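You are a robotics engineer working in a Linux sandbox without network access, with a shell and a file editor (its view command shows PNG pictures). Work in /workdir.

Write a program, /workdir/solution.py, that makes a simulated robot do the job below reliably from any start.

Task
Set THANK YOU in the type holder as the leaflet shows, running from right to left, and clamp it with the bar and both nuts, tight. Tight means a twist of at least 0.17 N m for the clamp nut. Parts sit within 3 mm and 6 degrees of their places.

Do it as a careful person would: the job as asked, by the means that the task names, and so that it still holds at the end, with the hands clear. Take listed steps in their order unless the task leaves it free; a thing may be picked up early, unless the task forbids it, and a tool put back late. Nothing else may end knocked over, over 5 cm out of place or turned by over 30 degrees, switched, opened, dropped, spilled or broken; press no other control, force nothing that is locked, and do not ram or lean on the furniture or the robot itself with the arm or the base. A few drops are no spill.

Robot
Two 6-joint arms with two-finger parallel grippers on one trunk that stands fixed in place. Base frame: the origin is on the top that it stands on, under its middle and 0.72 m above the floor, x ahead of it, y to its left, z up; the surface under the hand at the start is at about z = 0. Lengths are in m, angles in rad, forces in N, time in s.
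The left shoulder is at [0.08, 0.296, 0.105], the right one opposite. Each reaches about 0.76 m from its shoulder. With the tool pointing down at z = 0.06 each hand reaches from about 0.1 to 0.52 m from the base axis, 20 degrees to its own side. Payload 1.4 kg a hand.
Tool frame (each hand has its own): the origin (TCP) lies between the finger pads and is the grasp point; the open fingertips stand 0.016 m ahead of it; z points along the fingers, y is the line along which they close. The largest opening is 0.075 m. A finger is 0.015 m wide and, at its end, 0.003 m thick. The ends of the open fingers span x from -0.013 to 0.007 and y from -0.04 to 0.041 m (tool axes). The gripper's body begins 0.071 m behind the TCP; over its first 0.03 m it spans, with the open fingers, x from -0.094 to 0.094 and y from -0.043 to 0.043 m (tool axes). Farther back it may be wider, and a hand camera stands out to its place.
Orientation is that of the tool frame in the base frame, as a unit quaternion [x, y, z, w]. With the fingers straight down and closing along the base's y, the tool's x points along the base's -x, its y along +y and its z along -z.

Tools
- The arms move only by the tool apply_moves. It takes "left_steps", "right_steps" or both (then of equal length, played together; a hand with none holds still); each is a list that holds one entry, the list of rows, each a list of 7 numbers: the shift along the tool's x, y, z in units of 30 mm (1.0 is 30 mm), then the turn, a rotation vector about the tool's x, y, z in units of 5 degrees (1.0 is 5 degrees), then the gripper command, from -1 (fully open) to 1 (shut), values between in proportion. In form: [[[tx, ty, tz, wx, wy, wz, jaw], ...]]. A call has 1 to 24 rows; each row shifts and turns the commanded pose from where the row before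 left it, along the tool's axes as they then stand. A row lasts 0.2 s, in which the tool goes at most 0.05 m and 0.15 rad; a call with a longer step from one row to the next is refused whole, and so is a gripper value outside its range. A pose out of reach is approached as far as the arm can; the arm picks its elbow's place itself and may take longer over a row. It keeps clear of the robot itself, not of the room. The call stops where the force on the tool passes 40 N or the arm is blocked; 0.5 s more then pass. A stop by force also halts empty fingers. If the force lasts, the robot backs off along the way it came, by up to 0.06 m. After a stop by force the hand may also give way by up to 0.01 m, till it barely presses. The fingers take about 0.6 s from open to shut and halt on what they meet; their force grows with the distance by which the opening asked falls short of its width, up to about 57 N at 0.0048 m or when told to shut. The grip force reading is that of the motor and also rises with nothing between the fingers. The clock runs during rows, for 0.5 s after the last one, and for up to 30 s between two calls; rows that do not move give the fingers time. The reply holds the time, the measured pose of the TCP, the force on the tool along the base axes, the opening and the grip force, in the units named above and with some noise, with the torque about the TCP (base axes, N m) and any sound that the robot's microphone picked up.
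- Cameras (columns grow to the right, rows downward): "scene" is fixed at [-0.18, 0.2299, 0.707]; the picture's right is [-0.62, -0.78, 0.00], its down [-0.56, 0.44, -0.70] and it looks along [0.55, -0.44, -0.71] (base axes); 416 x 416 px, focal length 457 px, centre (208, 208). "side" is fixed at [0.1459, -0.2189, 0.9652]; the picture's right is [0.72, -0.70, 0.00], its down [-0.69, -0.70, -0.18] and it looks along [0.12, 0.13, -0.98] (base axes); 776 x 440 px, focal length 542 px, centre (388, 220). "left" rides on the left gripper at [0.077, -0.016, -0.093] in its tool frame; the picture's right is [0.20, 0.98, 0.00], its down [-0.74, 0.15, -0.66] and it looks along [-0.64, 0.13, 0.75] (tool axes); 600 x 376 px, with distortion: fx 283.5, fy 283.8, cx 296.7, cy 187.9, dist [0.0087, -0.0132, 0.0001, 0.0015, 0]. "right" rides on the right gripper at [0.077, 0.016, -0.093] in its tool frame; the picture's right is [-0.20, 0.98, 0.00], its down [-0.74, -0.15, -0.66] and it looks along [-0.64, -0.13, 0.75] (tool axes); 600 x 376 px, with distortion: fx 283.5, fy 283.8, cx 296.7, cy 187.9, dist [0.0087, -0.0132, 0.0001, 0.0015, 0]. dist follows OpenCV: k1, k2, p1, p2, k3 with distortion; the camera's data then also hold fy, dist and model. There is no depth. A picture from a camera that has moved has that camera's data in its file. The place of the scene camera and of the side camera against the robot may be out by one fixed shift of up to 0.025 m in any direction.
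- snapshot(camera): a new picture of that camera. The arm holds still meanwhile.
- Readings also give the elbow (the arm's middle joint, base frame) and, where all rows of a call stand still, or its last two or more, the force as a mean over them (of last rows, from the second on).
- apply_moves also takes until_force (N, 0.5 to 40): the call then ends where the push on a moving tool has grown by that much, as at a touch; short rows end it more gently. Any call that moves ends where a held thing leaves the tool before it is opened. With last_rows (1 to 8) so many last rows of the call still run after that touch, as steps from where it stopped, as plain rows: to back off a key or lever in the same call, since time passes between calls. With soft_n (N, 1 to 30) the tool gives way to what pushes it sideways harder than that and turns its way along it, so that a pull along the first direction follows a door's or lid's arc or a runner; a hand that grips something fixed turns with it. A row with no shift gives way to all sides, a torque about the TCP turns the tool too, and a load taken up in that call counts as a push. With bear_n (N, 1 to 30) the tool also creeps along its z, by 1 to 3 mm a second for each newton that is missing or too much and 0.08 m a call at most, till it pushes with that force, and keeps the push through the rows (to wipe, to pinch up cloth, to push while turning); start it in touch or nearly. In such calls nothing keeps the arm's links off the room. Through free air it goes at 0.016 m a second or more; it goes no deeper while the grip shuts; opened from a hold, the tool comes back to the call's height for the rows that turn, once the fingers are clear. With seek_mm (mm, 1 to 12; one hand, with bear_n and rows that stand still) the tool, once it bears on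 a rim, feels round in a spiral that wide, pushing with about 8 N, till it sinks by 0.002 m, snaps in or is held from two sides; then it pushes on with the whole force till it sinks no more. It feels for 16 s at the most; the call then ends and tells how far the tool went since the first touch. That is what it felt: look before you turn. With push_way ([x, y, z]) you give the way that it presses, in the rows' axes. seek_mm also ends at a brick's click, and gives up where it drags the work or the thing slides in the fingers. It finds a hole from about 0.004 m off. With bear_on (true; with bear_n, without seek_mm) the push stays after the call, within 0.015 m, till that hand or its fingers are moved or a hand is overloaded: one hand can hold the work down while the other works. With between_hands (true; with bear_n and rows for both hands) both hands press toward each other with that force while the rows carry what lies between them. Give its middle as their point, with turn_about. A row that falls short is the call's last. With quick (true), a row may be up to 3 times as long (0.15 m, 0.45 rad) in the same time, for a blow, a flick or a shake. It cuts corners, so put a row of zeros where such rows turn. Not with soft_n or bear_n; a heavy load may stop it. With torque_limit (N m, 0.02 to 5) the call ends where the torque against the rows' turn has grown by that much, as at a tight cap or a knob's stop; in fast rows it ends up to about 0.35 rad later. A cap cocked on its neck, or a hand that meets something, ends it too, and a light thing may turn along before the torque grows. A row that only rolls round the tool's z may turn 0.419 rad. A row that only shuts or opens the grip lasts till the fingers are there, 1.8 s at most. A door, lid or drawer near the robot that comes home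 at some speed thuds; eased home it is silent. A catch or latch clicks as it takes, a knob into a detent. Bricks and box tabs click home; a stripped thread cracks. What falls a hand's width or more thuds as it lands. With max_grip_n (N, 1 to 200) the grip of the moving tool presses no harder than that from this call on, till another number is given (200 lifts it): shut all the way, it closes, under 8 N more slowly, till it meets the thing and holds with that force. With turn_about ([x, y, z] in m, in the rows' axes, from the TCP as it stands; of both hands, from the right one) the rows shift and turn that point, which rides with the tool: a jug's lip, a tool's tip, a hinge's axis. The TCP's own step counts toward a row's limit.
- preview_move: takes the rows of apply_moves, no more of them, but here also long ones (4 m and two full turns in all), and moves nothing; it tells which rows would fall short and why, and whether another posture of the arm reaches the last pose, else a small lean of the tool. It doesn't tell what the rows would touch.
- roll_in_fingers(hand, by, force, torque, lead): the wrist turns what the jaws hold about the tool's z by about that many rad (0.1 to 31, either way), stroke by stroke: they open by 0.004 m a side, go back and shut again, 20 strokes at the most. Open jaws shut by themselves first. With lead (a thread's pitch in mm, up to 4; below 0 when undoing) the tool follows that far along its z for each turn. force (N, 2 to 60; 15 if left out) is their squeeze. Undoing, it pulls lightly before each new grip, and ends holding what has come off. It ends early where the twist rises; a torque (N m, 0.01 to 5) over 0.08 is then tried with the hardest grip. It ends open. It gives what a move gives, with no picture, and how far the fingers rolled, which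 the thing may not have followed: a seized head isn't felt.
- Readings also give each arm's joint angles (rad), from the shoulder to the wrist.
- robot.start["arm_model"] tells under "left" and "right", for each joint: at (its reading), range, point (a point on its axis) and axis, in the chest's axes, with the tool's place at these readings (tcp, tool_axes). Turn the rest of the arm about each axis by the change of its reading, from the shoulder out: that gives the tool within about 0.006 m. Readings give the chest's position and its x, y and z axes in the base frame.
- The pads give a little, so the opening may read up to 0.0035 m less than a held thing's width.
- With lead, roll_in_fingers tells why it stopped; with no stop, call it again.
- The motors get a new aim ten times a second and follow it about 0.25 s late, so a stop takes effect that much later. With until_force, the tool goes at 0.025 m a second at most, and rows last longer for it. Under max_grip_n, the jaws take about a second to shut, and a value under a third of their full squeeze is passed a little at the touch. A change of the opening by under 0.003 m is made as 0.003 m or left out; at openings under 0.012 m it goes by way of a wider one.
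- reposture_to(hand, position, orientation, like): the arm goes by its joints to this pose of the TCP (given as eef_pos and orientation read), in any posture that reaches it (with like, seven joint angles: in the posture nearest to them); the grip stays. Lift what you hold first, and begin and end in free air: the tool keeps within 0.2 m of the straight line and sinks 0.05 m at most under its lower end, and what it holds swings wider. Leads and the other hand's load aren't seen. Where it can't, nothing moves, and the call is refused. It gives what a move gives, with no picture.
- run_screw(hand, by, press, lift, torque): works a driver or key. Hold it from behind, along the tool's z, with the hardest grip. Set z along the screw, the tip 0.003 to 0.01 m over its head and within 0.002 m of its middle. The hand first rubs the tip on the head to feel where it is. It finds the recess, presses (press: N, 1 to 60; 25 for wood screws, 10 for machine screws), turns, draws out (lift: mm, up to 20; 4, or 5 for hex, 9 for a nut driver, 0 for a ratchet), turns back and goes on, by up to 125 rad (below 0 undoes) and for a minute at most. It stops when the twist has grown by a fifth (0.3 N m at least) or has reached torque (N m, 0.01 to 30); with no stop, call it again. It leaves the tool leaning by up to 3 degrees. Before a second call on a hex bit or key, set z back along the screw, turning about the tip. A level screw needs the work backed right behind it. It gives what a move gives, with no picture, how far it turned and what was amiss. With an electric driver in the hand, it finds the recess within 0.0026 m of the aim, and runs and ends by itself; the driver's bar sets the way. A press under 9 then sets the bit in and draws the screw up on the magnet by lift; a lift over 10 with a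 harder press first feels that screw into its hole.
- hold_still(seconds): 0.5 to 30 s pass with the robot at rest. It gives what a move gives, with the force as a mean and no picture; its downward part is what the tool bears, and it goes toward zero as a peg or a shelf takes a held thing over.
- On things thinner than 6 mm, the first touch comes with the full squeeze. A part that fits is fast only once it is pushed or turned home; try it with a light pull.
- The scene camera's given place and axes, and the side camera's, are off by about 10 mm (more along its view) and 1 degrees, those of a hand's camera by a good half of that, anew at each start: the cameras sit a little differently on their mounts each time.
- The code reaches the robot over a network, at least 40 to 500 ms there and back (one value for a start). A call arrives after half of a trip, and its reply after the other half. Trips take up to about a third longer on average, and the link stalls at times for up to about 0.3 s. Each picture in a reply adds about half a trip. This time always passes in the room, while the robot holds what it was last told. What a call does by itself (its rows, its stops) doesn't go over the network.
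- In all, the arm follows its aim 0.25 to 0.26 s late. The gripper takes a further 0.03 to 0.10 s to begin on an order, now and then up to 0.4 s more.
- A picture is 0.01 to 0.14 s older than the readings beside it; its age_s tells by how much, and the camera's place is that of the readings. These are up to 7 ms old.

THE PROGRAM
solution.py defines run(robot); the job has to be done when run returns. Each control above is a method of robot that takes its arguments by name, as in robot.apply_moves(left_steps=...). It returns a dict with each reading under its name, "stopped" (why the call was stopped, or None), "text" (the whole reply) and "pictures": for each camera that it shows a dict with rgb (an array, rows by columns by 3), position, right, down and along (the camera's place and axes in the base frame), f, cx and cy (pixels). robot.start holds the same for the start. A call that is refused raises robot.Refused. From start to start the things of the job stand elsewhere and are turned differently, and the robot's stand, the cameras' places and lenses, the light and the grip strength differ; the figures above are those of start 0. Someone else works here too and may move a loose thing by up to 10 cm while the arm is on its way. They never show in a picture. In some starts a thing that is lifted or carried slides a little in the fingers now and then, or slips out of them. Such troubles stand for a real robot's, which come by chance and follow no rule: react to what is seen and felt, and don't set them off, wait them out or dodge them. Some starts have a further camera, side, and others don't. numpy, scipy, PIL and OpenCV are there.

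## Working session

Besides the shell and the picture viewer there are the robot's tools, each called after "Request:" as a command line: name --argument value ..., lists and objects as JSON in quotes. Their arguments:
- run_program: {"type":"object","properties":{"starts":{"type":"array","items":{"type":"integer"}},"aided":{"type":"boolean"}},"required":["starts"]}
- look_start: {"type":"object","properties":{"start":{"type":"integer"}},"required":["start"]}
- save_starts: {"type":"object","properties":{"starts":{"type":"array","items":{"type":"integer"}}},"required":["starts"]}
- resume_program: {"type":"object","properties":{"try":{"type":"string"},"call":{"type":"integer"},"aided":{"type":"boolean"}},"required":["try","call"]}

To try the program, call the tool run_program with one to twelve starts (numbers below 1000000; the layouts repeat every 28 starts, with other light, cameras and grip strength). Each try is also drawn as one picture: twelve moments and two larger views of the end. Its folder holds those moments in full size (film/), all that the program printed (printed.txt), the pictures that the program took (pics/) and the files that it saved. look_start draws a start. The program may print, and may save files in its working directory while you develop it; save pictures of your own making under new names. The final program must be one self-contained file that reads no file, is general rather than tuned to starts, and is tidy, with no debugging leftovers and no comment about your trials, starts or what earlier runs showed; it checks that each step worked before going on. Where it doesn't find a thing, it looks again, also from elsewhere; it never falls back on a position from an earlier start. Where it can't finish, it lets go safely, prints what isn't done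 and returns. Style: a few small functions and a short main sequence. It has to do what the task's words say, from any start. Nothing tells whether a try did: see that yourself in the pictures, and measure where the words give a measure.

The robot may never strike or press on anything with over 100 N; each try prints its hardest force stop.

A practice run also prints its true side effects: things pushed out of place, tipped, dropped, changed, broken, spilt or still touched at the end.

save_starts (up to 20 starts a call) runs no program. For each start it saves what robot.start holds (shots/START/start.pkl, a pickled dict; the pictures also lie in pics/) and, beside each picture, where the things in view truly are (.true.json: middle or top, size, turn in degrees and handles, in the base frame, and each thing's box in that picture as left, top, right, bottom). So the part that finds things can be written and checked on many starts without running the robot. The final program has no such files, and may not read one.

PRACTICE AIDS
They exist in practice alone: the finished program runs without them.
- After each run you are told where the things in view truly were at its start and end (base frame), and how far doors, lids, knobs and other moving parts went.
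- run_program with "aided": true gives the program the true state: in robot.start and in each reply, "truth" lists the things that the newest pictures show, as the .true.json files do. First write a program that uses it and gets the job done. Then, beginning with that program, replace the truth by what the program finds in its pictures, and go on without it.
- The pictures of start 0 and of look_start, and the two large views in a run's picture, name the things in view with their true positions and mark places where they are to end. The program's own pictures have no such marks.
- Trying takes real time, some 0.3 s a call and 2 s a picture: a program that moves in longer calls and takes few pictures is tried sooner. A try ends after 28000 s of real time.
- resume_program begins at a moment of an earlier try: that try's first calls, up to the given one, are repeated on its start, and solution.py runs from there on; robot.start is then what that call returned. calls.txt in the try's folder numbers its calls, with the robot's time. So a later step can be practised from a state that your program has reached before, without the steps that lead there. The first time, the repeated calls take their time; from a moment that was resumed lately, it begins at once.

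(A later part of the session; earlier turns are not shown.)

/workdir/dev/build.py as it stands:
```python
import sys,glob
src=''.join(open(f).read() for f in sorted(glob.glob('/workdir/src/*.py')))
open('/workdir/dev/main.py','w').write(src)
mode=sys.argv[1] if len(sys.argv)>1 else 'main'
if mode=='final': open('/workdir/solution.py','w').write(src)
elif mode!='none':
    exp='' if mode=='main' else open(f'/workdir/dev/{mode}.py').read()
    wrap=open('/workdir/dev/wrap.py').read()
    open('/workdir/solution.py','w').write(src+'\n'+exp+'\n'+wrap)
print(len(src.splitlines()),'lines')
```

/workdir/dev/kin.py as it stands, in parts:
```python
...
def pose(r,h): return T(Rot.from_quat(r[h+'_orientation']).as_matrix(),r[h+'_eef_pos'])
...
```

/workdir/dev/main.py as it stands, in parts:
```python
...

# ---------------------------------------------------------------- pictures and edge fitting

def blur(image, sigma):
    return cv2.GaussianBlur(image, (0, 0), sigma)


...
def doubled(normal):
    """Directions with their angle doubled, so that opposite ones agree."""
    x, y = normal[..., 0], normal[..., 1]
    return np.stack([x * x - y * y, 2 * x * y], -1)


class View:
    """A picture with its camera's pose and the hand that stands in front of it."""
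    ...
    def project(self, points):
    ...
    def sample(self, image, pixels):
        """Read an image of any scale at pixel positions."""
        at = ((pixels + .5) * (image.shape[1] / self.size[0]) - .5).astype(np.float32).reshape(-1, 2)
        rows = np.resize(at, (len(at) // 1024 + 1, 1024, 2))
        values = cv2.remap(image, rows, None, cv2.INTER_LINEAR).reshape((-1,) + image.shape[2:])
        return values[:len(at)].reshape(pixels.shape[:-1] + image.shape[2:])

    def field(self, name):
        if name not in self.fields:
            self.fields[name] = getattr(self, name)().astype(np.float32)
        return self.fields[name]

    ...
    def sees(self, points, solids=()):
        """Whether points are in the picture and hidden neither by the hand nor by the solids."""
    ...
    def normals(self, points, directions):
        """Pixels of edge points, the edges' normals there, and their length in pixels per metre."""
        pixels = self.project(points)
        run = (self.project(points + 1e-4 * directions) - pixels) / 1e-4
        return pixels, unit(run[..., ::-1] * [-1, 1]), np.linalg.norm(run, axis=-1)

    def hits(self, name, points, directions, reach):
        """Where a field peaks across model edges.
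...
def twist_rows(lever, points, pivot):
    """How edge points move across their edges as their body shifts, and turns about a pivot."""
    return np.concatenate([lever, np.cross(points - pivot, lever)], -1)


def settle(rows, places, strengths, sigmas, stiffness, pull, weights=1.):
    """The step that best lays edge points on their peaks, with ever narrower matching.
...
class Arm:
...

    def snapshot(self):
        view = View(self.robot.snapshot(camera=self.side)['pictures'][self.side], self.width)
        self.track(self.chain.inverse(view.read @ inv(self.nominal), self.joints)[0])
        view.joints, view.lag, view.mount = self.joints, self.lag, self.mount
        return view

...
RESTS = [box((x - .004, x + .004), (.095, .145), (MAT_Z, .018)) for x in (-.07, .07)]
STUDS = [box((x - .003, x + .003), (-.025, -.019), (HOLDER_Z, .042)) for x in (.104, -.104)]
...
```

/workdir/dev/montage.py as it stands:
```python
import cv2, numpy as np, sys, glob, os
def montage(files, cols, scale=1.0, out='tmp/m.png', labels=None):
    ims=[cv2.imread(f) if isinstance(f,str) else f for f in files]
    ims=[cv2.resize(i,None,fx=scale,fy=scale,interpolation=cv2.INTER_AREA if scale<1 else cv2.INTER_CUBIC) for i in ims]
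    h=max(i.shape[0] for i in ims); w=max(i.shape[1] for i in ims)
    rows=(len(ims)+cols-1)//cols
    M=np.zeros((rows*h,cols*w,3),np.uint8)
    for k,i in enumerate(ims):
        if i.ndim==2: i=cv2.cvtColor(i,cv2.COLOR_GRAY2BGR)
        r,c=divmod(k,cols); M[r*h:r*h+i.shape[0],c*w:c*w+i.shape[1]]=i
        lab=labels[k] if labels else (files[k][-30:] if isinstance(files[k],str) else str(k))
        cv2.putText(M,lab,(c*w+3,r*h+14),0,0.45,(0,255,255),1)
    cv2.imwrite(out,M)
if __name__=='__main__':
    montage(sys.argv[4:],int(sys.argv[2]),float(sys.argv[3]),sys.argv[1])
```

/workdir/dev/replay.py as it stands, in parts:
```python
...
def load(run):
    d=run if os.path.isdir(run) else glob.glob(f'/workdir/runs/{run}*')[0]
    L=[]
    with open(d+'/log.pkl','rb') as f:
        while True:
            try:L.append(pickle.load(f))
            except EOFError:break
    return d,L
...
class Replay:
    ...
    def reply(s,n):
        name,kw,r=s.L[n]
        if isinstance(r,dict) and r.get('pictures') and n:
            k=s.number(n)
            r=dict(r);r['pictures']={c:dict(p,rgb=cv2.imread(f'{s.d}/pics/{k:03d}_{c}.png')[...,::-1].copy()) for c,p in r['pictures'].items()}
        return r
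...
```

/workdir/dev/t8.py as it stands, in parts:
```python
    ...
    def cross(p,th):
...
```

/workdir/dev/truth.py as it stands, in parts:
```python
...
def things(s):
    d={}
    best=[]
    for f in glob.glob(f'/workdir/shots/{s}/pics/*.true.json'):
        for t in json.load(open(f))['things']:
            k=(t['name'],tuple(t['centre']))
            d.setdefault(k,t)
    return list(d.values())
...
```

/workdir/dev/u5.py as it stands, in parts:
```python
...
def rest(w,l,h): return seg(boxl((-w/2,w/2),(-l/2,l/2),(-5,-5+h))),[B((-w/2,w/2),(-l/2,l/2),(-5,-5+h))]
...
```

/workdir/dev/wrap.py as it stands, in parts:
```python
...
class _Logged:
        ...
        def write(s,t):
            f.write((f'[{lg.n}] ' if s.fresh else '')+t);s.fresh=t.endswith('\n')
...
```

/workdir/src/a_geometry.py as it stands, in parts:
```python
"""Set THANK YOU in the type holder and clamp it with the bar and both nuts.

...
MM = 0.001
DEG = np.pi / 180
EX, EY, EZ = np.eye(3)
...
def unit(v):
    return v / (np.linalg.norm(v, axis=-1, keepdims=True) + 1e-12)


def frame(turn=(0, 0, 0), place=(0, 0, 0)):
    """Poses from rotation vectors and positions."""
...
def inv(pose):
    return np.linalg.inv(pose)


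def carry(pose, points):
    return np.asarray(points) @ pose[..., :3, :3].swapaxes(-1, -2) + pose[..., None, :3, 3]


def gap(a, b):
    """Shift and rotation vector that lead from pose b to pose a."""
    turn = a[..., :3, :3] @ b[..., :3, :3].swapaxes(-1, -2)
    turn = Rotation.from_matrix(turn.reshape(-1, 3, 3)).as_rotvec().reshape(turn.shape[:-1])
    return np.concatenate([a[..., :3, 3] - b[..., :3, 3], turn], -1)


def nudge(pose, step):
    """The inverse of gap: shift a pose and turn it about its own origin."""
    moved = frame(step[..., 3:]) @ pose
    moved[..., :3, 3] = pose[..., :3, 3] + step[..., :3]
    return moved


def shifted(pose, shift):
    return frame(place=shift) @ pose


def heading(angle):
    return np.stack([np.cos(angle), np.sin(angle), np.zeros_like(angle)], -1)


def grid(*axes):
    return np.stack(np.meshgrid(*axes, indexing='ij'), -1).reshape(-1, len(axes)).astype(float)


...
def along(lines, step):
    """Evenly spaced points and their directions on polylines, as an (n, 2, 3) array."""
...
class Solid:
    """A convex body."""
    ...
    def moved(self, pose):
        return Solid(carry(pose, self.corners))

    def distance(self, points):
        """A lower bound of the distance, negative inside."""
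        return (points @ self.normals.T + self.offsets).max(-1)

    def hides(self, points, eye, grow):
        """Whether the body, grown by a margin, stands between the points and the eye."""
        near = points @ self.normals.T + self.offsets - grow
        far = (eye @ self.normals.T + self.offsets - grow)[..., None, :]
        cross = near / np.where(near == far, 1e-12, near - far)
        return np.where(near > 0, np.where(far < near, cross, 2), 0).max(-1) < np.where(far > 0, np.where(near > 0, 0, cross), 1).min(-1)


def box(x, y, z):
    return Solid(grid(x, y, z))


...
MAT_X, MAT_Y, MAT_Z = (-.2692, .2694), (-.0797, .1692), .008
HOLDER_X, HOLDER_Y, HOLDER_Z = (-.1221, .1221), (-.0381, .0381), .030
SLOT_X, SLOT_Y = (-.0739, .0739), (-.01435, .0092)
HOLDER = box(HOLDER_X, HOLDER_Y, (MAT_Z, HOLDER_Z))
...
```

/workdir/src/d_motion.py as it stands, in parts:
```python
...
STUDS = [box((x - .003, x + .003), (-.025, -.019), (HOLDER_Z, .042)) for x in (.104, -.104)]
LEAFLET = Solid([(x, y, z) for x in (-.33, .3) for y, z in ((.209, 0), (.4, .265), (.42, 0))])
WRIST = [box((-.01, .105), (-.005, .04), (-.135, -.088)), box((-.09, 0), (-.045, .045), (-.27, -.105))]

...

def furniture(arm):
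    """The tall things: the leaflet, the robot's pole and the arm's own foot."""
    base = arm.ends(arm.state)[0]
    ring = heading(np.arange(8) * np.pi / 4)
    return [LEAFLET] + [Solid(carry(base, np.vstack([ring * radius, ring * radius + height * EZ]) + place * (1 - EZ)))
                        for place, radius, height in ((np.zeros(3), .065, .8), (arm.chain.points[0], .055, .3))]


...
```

```bash
cd /workdir
cat > src/e_parts.py <<'EOF'


# ---------------------------------------------------------------- the parts and their recognition

def arc(x, y, a, b, turn=(0, 360)):
    return (heading(np.linspace(*turn, 13) * DEG)[:, :2] * (a, b) + (x, y)).tolist()


WIDTHS = dict(T=13, H=14.7, A=15.6, N=14.8, K=13.8, Y=13.6, O=16, U=14.3)
STROKES = dict(T=[[(-1, 1), (1, 1)], [(0, 1), (0, -1)]], H=[[(-1, -1), (-1, 1)], [(1, -1), (1, 1)], [(-1, 0), (1, 0)]],
               A=[[(-1, -1), (0, 1), (1, -1)], [(-.6, -.35), (.6, -.35)]], N=[[(-1, 1), (-1, -1), (1, 1), (1, -1)]],
               K=[[(1, -1), (1, 1)], [(-1, 1), (1, -.2)], [(-1, -1), (.35, .15)]], O=[arc(0, 0, 1, 1)],
               Y=[[(-1, 1), (0, 0), (1, 1)], [(0, 0), (0, -1)]], U=[[(-1, 1), *arc(0, -.28, 1, .72, (180, 360)), (1, 1)]])
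FACE = grid(np.arange(-6, 6.1, .75), np.arange(-5.25, 10.6, .75), [22.3]) * MM
UPRIGHT, ON_SIDE, ON_END = [np.zeros(3)], [90 * DEG * EY, -90 * DEG * EY], [-90 * DEG * EX, 180 * DEG * EY, 66 * DEG * EX]


class Shape:
    """A part's solids, its edges and the turns in which it can rest. The origin is under its middle."""

    def __init__(self, name, solids, lines, rests, step=2 * MM):
        self.name, self.solids, self.rests = name, solids, frame(rests)
        self.edges, self.step = along(lines, step), step
        self.corners = np.vstack([solid.corners for solid in solids])
        self.middle = EZ * self.corners[:, 2].max() / 2

    def shown(self, poses, view):
        """Which edge points the part itself doesn't hide."""
        eye = carry(inv(poses), view.eye[None])[..., 0, :]
        return ~np.any([solid.hides(self.edges[:, 0], eye, -.2 * MM) for solid in self.solids], 0)


def circle(x, z, radius, corners=16):
    return heading(np.linspace(0, 2 * np.pi, corners + 1)) * radius + [x, 0, z]


def type_shape(name, width, height):
    half, foot = width / 2, 9.2
    profile = [(-11.5, 0), (11.5, 0), (11.5, height), (-6.5, height), (-6.5, foot), (-11.5, foot), (-11.5, 0)]
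    lines = [[(x, y, max(z, .6)) for y, z in profile] for x in (-half, half)]
    lines += list(np.swapaxes(lines, 0, 1)[:-1])
    solids = [Solid(MM * grid((-half, half), y, z)) for y, z in (((-6.5, 11.5), (0, height)), ((-11.5, 11.5), (0, foot)))]
    image = np.zeros((300, 300), np.uint8)
    for stroke in STROKES.get(name, ()):
        cv2.polylines(image, [((np.array(stroke) * (half - 2.4, 6.35) + (15, 17.6)) * 10).round().astype(np.int32)], False, 1, 29)
    for contour in cv2.findContours(image, cv2.RETR_LIST, cv2.CHAIN_APPROX_NONE)[0]:
        lines.append([(x / 10 - 15, y / 10 - 15, 22.3) for x, y in (*contour[::16, 0], contour[0, 0])])
    shape = Shape(name, solids, [np.array(line) * MM for line in lines], UPRIGHT + ON_SIDE + ON_END)
    shape.width, shape.height = width * MM, height * MM
    shape.glyph = blur(image.astype(np.float32), 5)[tuple((FACE[:, 1::-1] / MM * 10 + 150).round().astype(int).T)]
    return shape


LETTERS = {name: type_shape(name, width, 21.2) for name, width in WIDTHS.items()}
UNREAD, SPACER = type_shape('unread letter', 14.4, 21.2), type_shape('spacer', 10, 20)
NUT = Shape('nut', [Solid(np.vstack([circle(0, z, .0122, 12)[1:] for z in (0, .008)]))],
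            [circle(0, .008, .0122), circle(0, .0005, .0122), circle(0, .008, .003, 8)], UPRIGHT)
BAR = Shape('bar', [box((-.116, .116), (-.012, .012), (0, .004)), box((-.05, .05), (-.003, .003), (0, .012))],
            [outline((-.116, .116), (-.012, .012), z) for z in (0, .004)] + [outline((-.05, .05), (-.003, .003), z) for z in (.004, .0118)] +
            [circle(x, z, .0032, 8) for x in (-.104, .104) for z in (0, .004)], UPRIGHT + [138 * DEG * EX, -138 * DEG * EX], 4 * MM)


class Part:
    def __init__(self, shape, pose, score=0., support=0.):
        self.shape, self.pose, self.score, self.support = shape, pose, score, support

    @property
    def middle(self):
        return carry(self.pose, self.shape.middle[None])[0]

    @property
    def solids(self):
        return [solid.moved(self.pose) for solid in self.shape.solids]


def ground(points):
    """The height of the table, the mat or the holder under points."""
    def within(x, y):
        return (points[..., 0] > x[0]) & (points[..., 0] < x[1]) & (points[..., 1] > y[0]) & (points[..., 1] < y[1])
    return np.select([within(SLOT_X, SLOT_Y), within(HOLDER_X, HOLDER_Y), within(MAT_X, MAT_Y)], [SLOT_Z, HOLDER_Z, MAT_Z])


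def sight(shape, poses, view, solids):
    """A shape's edge points and directions for each pose, and how much each counts in a view."""
    points, directions = carry(poses, shape.edges[:, 0]), shape.edges[:, 1] @ poses[..., :3, :3].swapaxes(-1, -2)
    pixels, normal, scale = view.normals(points, directions)
    return points, directions, np.minimum(scale * shape.step / 3, 1) * shape.shown(poses, view) * view.sees(points, solids)


def refine(shape, poses, views, solids, spread, reaches=(4, 2.5, 2)):
    """Fit poses of a shape to the edges in some views; gives them as parts, the best first."""
    centring = frame(place=shape.middle)
    start = poses = poses @ centring
    stiffness = np.diag(np.asarray(spread, float) ** -2)
    for reach in reaches:
        found = []
        for view in views:
            points, directions, weights = sight(shape, poses @ inv(centring), view, solids)
            lever, places, strengths = view.hits('edges', points, directions, reach)
            found.append((twist_rows(lever, points, poses[:, None, :3, 3]), places, strengths, weights))
        rows, places, strengths, weights = (np.concatenate(column, 1) for column in zip(*found))
        step, _, support = settle(rows, places, strengths, np.geomspace(reach / 2, .7, 4), stiffness, gap(start, poses) @ stiffness, .4 * weights)
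        poses = nudge(poses, step)
    scores, shares = ((support - .35) * weights).sum(1), (support * weights).sum(1) / (weights.sum(1) + 1)
    return sorted(map(Part, [shape] * len(poses), poses @ inv(centring), scores, shares), key=lambda part: -part.score)


def resting_poses(shape, place):
    """The ways a shape can stand or lie about a place, or lean there on the mat's edge."""
    yaws = frame(np.arange(0, 360 if shape is not NUT else 1, 10)[:, None] * DEG * EZ)
    turns = (yaws @ shape.rests[:, None]).reshape(-1, 4, 4)
    around = heading(np.arange(4) * np.pi / 2)
    levels = ground(place + .014 * around)
    options = [(turns, level) for level in set(levels)]
    for out, level in zip(around, levels):
        if level < MAT_Z <= levels.max():
            options += [(frame(np.cross(EZ, out) * tilt * DEG) @ turns[:3 * len(yaws)], 0) for tilt in (22, 36)]
    poses = []
    for turns, level in options:
        shift = np.r_[place[:2], 0] - carry(turns, shape.middle[None])[:, 0]
        shift[:, 2] = level - carry(turns, shape.corners)[..., 2].min(1)
        poses.append(shifted(turns, shift))
    return np.concatenate(poses)


def search(shape, poses, shifts, views, solids, count):
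    """The poses, each at its best shift, whose edges agree best with the views."""
    scores = 0
    for view in views:
        points, directions = carry(poses, shape.edges[:, 0]), shape.edges[:, 1] @ poses[:, :3, :3].swapaxes(-1, -2)
        pixels, normal, scale = view.normals(points, directions)
        weights = np.minimum(scale * shape.step / 3, 1) * shape.shown(poses, view)
        middle = points.mean((0, 1))
        moves = (view.project(middle + shifts) - view.project(middle)).astype(np.float32)
        values = view.sample(view.field('rough'), pixels.astype(np.float32).reshape(len(poses), 1, -1, 2) + moves[:, None])
        wanted = (doubled(normal) * weights[..., None]).astype(np.float32).reshape(len(poses), -1, 1)
        scores = scores + (values.reshape(len(poses), len(shifts), -1) @ wanted)[..., 0] - .15 * weights.sum(1, keepdims=True)
    best = np.argsort(-scores.max(1))[:count]
    return shifted(poses[best], shifts[scores[best].argmax(1)])


def read(part, views, solids):
    """How well each glyph agrees with a letter's face."""
    points = carry(part.pose, FACE + grid([-.7, 0, .7], [-.7, 0, .7], [0])[:, None] * MM)
    glyphs = unit(np.array([shape.glyph - shape.glyph.mean() for shape in LETTERS.values()]))
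    total, weights = 0, .15
    for view in views:
        weight = max(0, unit(view.eye - points[4, 0]) @ part.pose[:3, 2] - .2) * view.sees(points[4], solids).mean() ** 4
        face = view.sample(view.rgb[..., 1], view.project(points)).astype(float)
        total = total + weight * (unit(face - face.mean(1, keepdims=True)) @ glyphs.T).max(0)
        weights += weight
    return total / weights


def nearest_views(views, place, solids, count=4):
    """The closest views that show the whole of a small part, from different sides."""
    probe = place + grid([-.01, .01], [-.01, .01], [0])
    views = [view for view in views if view.sees(probe, solids).all()]
    chosen = []
    while views and len(chosen) < count:
        rays = np.array([view.eye - place for view in views])
        alike = sum(np.exp(-np.linalg.norm(unit(rays) - unit(view.eye - place), axis=1) / .4) for view in chosen)
        chosen.append(views.pop(np.argmin(np.linalg.norm(rays, axis=1) * (1 + .5 * alike))))
    return chosen


LEVEL = [.004, .004, .0004, .01, .01, .15]
LOOSE = [.004, .004, .002, .12, .12, .15]


def recognise(place, views, solids):
    """The small part that best explains the views at a place."""
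    shifts = grid(*[np.arange(-7.5, 8, 1.5) * MM] * 2, [0])
    parts = []
    for shape in (NUT, SPACER, UNREAD):
        poses = search(shape, resting_poses(shape, place), shifts, views[:3], solids, 2 if shape is NUT else 10)
        parts += refine(shape, poses, views, solids, LOOSE, (3, 2))
    for part in [part for part in parts if part.shape is UNREAD]:
        match = read(part, views, solids)
        if match.max() > .4:
            parts += refine(list(LETTERS.values())[match.argmax()], part.pose[None], views, solids, LOOSE, (2.5, 2))
    return sorted(parts, key=lambda part: -part.score)


def clutter(views, solids):
    """Places with more edges than the bare mat and table have, the clearest first."""
    xs, ys = np.arange(-.36, .36, .002), np.arange(-.26, .24, .002)
    cells = grid(xs, ys, [.016])
    values = []
    for view in views:
        known = view.field('free').copy()
        for solid in solids:
            corners = solid.corners[(solid.corners - view.eye) @ view.pose[:3, 2] > -1]
            cv2.fillConvexPoly(known, cv2.convexHull(view.project(corners).round().astype(np.int32)), 0)
        for line in (outline(MAT_X, MAT_Y, z) for z in (0, MAT_Z)):
            cv2.polylines(known, [view.project(along([line], .01)[:, 0]).round().astype(np.int32)], True, 0, 3)
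        pixels = view.project(cells)
        valid = view.sample(cv2.erode(known, np.ones((5, 5))), pixels).reshape(len(xs), -1)
        edges = view.sample(np.clip(np.linalg.norm(view.field('edges'), axis=2) - .8, 0, 1), pixels).reshape(len(xs), -1)
        cover, near = blur(valid, 3), (np.linalg.norm(cells - view.eye, axis=1) < .36).reshape(len(xs), -1)
        values.append(np.where((cover > .4) & near, blur(edges * valid, 3) / (cover + .05), np.nan))
    values = np.array(values)
    counts = np.isfinite(values).sum(0)
    return blur(np.exp((np.nansum(np.log(values + .02), 0) + .5 * np.log(.02)) / (counts + .5)), 1)
EOF
sed -i 's/^SLOT_X, SLOT_Y = .*/SLOT_X, SLOT_Y, SLOT_Z = (-.0739, .0739), (-.01435, .0092), .021/' src/a_geometry.py
python3 dev/build.py none; cd dev; cat > data.py <<'EOF'
from replay import *
from main import *
from montage import montage
import truth,time
def survey(run):
    R=Replay(run);poses,mount,state,base=pickle.load(open(R.d+'/poses.pkl','rb'))
    views=[View(R.reply(n)['pictures']['right']) for n,e in enumerate(R.L) if e[0]=='snapshot']
    for v,p in zip(views,poses):v.pose=p;v.mount=mount
    return views
def truepose(s):
    T=truth.things(s);H=[t for t in T if t['name']=='type holder'][0];W=inv(frame(H['yaw']*DEG*EZ,[*H['centre'][:2],0]))
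    return [(t['name'].replace('letter ','').replace(' type','').replace('blank ','').replace('clamp ',''),W@frame(t['yaw']*DEG*EZ,t['centre']),t) for t in T if 'holder' not in t['name'] and 'board' not in t['name']]
RUNS=['011_start0','011_start2']+[f'012_start{s}' for s in (4,5,12,13,15,23,26,27)]
def crop(v,p,r=.03,models=(),size=400):
    u=v.project(p);k=r*v.focal[0]/np.linalg.norm(v.eye-p);sc=size/2/k
    M=np.array([[sc,0,size/2-u[0]*sc],[0,sc,size/2-u[1]*sc]]);im=cv2.warpAffine(v.rgb[...,::-1].copy(),M,(size,size),flags=cv2.INTER_CUBIC)
    im=(255*(im/255)**.7).astype(np.uint8)
    for P in models:
        if isinstance(P,Part):P=carry(P.pose,P.shape.edges[P.shape.shown(P.pose,v),0])
        for w in (v.project(P)-u)*sc+size/2: cv2.circle(im,tuple((w*16).astype(int)),14,(0,0,255),-1,cv2.LINE_AA,4)
    return im
EOF
cat > v1.py <<'EOF'
from data import *
ims=[]
for run in RUNS[:6]:
    views=survey(run);t=time.time();m=clutter(views,[HOLDER,*RESTS,*STUDS]);print(time.time()-t)
    im=cv2.resize(cv2.applyColorMap(np.clip(m.T[::-1]*400,0,255).astype(np.uint8),cv2.COLORMAP_INFERNO),None,fx=1.6,fy=1.6)
    for n,p,t in truepose(int(run.split('start')[1])): cv2.circle(im,(int((p[0,3]+.36)*800),int((.24-p[1,3])*800)),14,(0,255,0),1)
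    ims.append(im)
montage(ims,3,1,'../tmp/m.png',RUNS)
EOF
python3 v1.py
```

```text
872 lines
2.217158317565918
2.0877766609191895
2.003354787826538
1.9883630275726318
2.191556215286255
2.033405303955078
```

View /workdir/tmp/m.png

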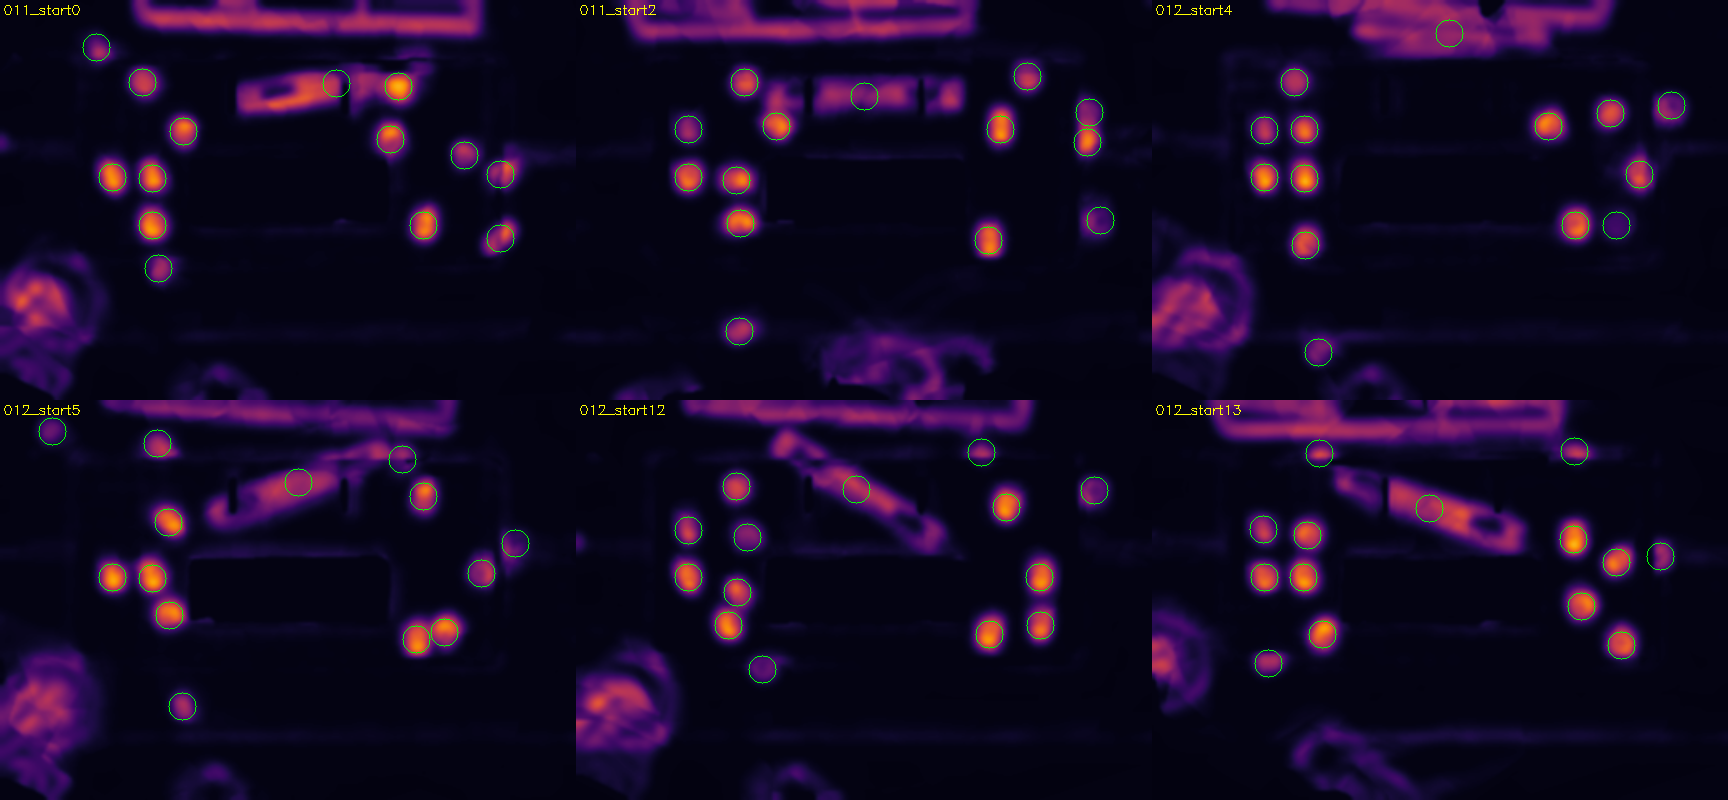

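```bash
cd /workdir; python3 - <<'EOF'
s=open('src/e_parts.py').read()
a=s.index("def clutter(")
s=s[:a]+'''def clutter(views, solids):
    """A map of the table that is high where the views show edges that the solids don't explain."""
    total, counts = 0, 0
    for view in views:
        known = view.field('free').copy()
        for solid in solids:
            pixels = view.project(np.linspace(solid.corners, solid.corners.mean(0), 8).reshape(-1, 3))
            cv2.fillConvexPoly(known, cv2.convexHull(pixels.round().astype(np.int32)), 0)
        for line in (outline(MAT_X, MAT_Y, z) for z in (0, MAT_Z)):
            cv2.polylines(known, [view.project(along([line], .01)[:, 0]).round().astype(np.int32)], True, 0, 3)
        pixels = view.project(CELLS)
        valid = view.sample(cv2.erode(known, np.ones((5, 5))), pixels)
        edges = view.sample(np.clip(np.linalg.norm(view.field('edges'), axis=2) - .8, 0, 1), pixels)
        cover = blur(valid, 3)
        good = (cover > .4) & (np.linalg.norm(CELLS - view.eye, axis=2) < .36)
        total, counts = total + good * np.log(blur(edges * valid, 3) / (cover + .05) + .02), counts + good
    return blur(np.exp((total + .5 * np.log(.02)) / (counts + .5)), 1)


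def peaks(values, least):
    found = (values == cv2.dilate(values, np.ones((9, 9)))) & (values > least)
    return CELLS[found][np.argsort(-values[found])]


def find_leaflet(busy):
    band = np.minimum(busy[:, CELLS[0, :, 1] > .21].max(1), .2)
    middle = CELLS[np.convolve(band, np.ones(210), 'same').argmax(), 0, 0]
    return leaflet(middle - .215, middle + .215)


def fit_bar(poses, views, solids, reaches):
    cover = [(view.sees(carry(poses[0], BAR.edges[:, 0])) / np.linalg.norm(view.eye - poses[0, :3, 3])).sum() for view in views]
    return refine(BAR, poses, [views[i] for i in np.argsort(cover)[-6:]], solids, [.02, .02, .008, .1, .1, .1], reaches)


def find_bar(busy, views, solids):
    level, best = np.clip(busy, 0, .2) - .08, []
    for yaw in np.arange(0, 180, 3) * DEG:
        x, y, _ = np.abs(grid(np.arange(-62, 63), np.arange(-62, 63), [0]) * .002 @ frame(yaw * EZ)[:3, :3]).T
        match = cv2.filter2D(level, -1, ((x < .116) * np.where(y < .013, 1, -.5 * (y < .034) * (y > .02))).reshape(125, 125))
        best.append((match.max(), frame(yaw * EZ, CELLS.reshape(-1, 3)[match.argmax()])))
    guess = max(best, key=lambda entry: entry[0])[1]
    poses = np.array([guess @ frame(place=[x, 0, z]) @ frame(roll * DEG * EX) @ frame(place=-BAR.middle)
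                      for roll in (0, 22, -22, 138, -138) for x in (-.012, .012) for z in (-.006, .005)])
    return fit_bar(poses, views, solids, (12, 7, 4, 2.5, 2))[0]
'''
s=s.replace("UPRIGHT, ON_SIDE,","CELLS = grid(np.arange(-.38, .38, .002), np.arange(-.28, .25, .002), [.016]).reshape(380, -1, 3)\nUPRIGHT, ON_SIDE,")
s=s.replace("np.arange(-7.5, 8, 1.5)","np.arange(-9, 10, 1.8)")
open('src/e_parts.py','w').write(s)
s=open('src/d_motion.py').read()
s=s.replace("""LEAFLET = Solid([(x, y, z) for x in (-.33, .3) for y, z in ((.209, 0), (.4, .265), (.42, 0))])
""","")
s=s.replace("def furniture(arm):","""def leaflet(left=-.33, right=.3):
    return Solid([(x, y, z) for x in (left, right) for y, z in ((.209, 0), (.4, .265), (.42, 0))])


def furniture(arm):""").replace("return [LEAFLET] +","return [leaflet()] +")
open('src/d_motion.py','w').write(s)
EOF
python3 dev/build.py none; cd dev; cat > v2.py <<'EOF'
from data import *
ims=[]
def tilt(p):return np.degrees(np.arccos(p[2,2]))
for run in [RUNS[int(i)] for i in sys.argv[1:]]:
    views=survey(run);t0=time.time();fixed=[HOLDER,*RESTS,*STUDS];T=truepose(int(run.split('start')[1]))
    busy=clutter(views,fixed);lf=find_leaflet(busy);busy*=lf.distance(CELLS)>.004
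    bar=find_bar(busy,views,fixed);tb=[e for e in T if e[0]=='bar'][0]
    print(run,'leaf',lf.corners[:,0].mean().round(3),'bar',(bar.middle-tb[1][:3,3])*1000,round(tilt(bar.pose)),tb[2]['tilt'],round(bar.score),round(bar.support,2),round(time.time()-t0,1))
    busy=clutter(views,fixed+bar.solids+[lf])
    for n,p,t in T:
        if n=='bar':continue
        P=peaks(busy,.05);d=np.linalg.norm((P-p[:3,3])[:,:2],axis=1);c=P[d.argmin()]
        vs=nearest_views(views,c,fixed+bar.solids)
        if not vs: print('   ',n,'no views');continue
        parts=recognise(c,vs,fixed+bar.solids);b=parts[0];e=(b.middle-p[:3,3])*1000
        ya=lambda M:np.degrees(np.arctan2(M[1,0],M[0,0]));dy=(ya(b.pose)-ya(p)+180)%360-180
        other=[q for q in parts if (q.shape.name in('nut','spacer'))!=(b.shape.name in('nut','spacer')) or (q.shape is not b.shape and b.shape.name in('nut','spacer')) or np.linalg.norm(gap(q.pose,b.pose)[3:])>.4 and b.shape is not NUT][0]
        ok=b.shape.name.lower()==n and np.linalg.norm(e)<2.5 and abs(tilt(b.pose)-t['tilt'])<6 and (n=='nut' or t['tilt']>80 or abs(dy)<5)
        if not ok or b.score-other.score<.25*b.score:
            print('   ','ok ' if ok else 'BAD',n,'peak',d.argmin(),round(d.min()*1000),len(vs),'->',b.shape.name,e,'tilt',round(tilt(b.pose)),t['tilt'],'dy',round(dy),'score',round(b.score),round(b.support,2),'next',other.shape.name,round(other.score),round(tilt(other.pose)))
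            if not ok: ims+=[crop(v,b.middle,.025,[b],200) for v in (vs*4)[:4]]
    print('   time',round(time.time()-t0,1),len(P))
if ims:montage(ims,8,1,'../tmp/m.png')
EOF
python3 v2.py 0 1 2 3 4
```

```text
901 lines
011_start0 leaf 0.024 bar [ 49.46  77.77 -13.24] 6 5 83 0.43 3.3
   time 19.6 51
011_start2 leaf -0.086 bar [-59.57 100.33 -26.12] 41 0 200 0.57 3.3
    BAD y peak 16 13 4 -> spacer [-6.06 -2.4   1.89] tilt 6 90 dy -72 score 15 0.41 next unread letter 11 93
   time 21.5 51
012_start4 leaf 0.004 bar [ 0.15  0.08 -0.06] 138 138 424 0.83 3.2
    ok  spacer peak 14 14 4 -> spacer [ 0.03 -0.19 -0.18] tilt 90 90 dy -66 score 67 0.71 next unread letter 59 92
   time 17.0 49
012_start5 leaf -0.002 bar [ 7.62  3.02 -0.61] 23 23 333 0.63 3.2
    BAD t peak 16 16 4 -> unread letter [-0.88 -1.01 -0.94] tilt 86 90 dy -156 score 31 0.56 next spacer 10 96
    ok  h peak 0 5 4 -> H [-0.31  0.35 -0.45] tilt 0 0 dy 0 score 142 0.69 next H 108 1
   time 20.9 69
012_start12 leaf -0.004 bar [ 0.21 -0.19  0.08] 0 0 491 0.72 3.2
    ok  spacer peak 20 9 3 -> spacer [-0.44 -0.02 -0.14] tilt 89 90 dy -72 score 55 0.65 next unread letter 54 91
    ok  spacer peak 13 14 4 -> spacer [-0.16 -0.25 -0.01] tilt 90 90 dy 110 score 52 0.65 next unread letter 47 89
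   time 18.1 52
```

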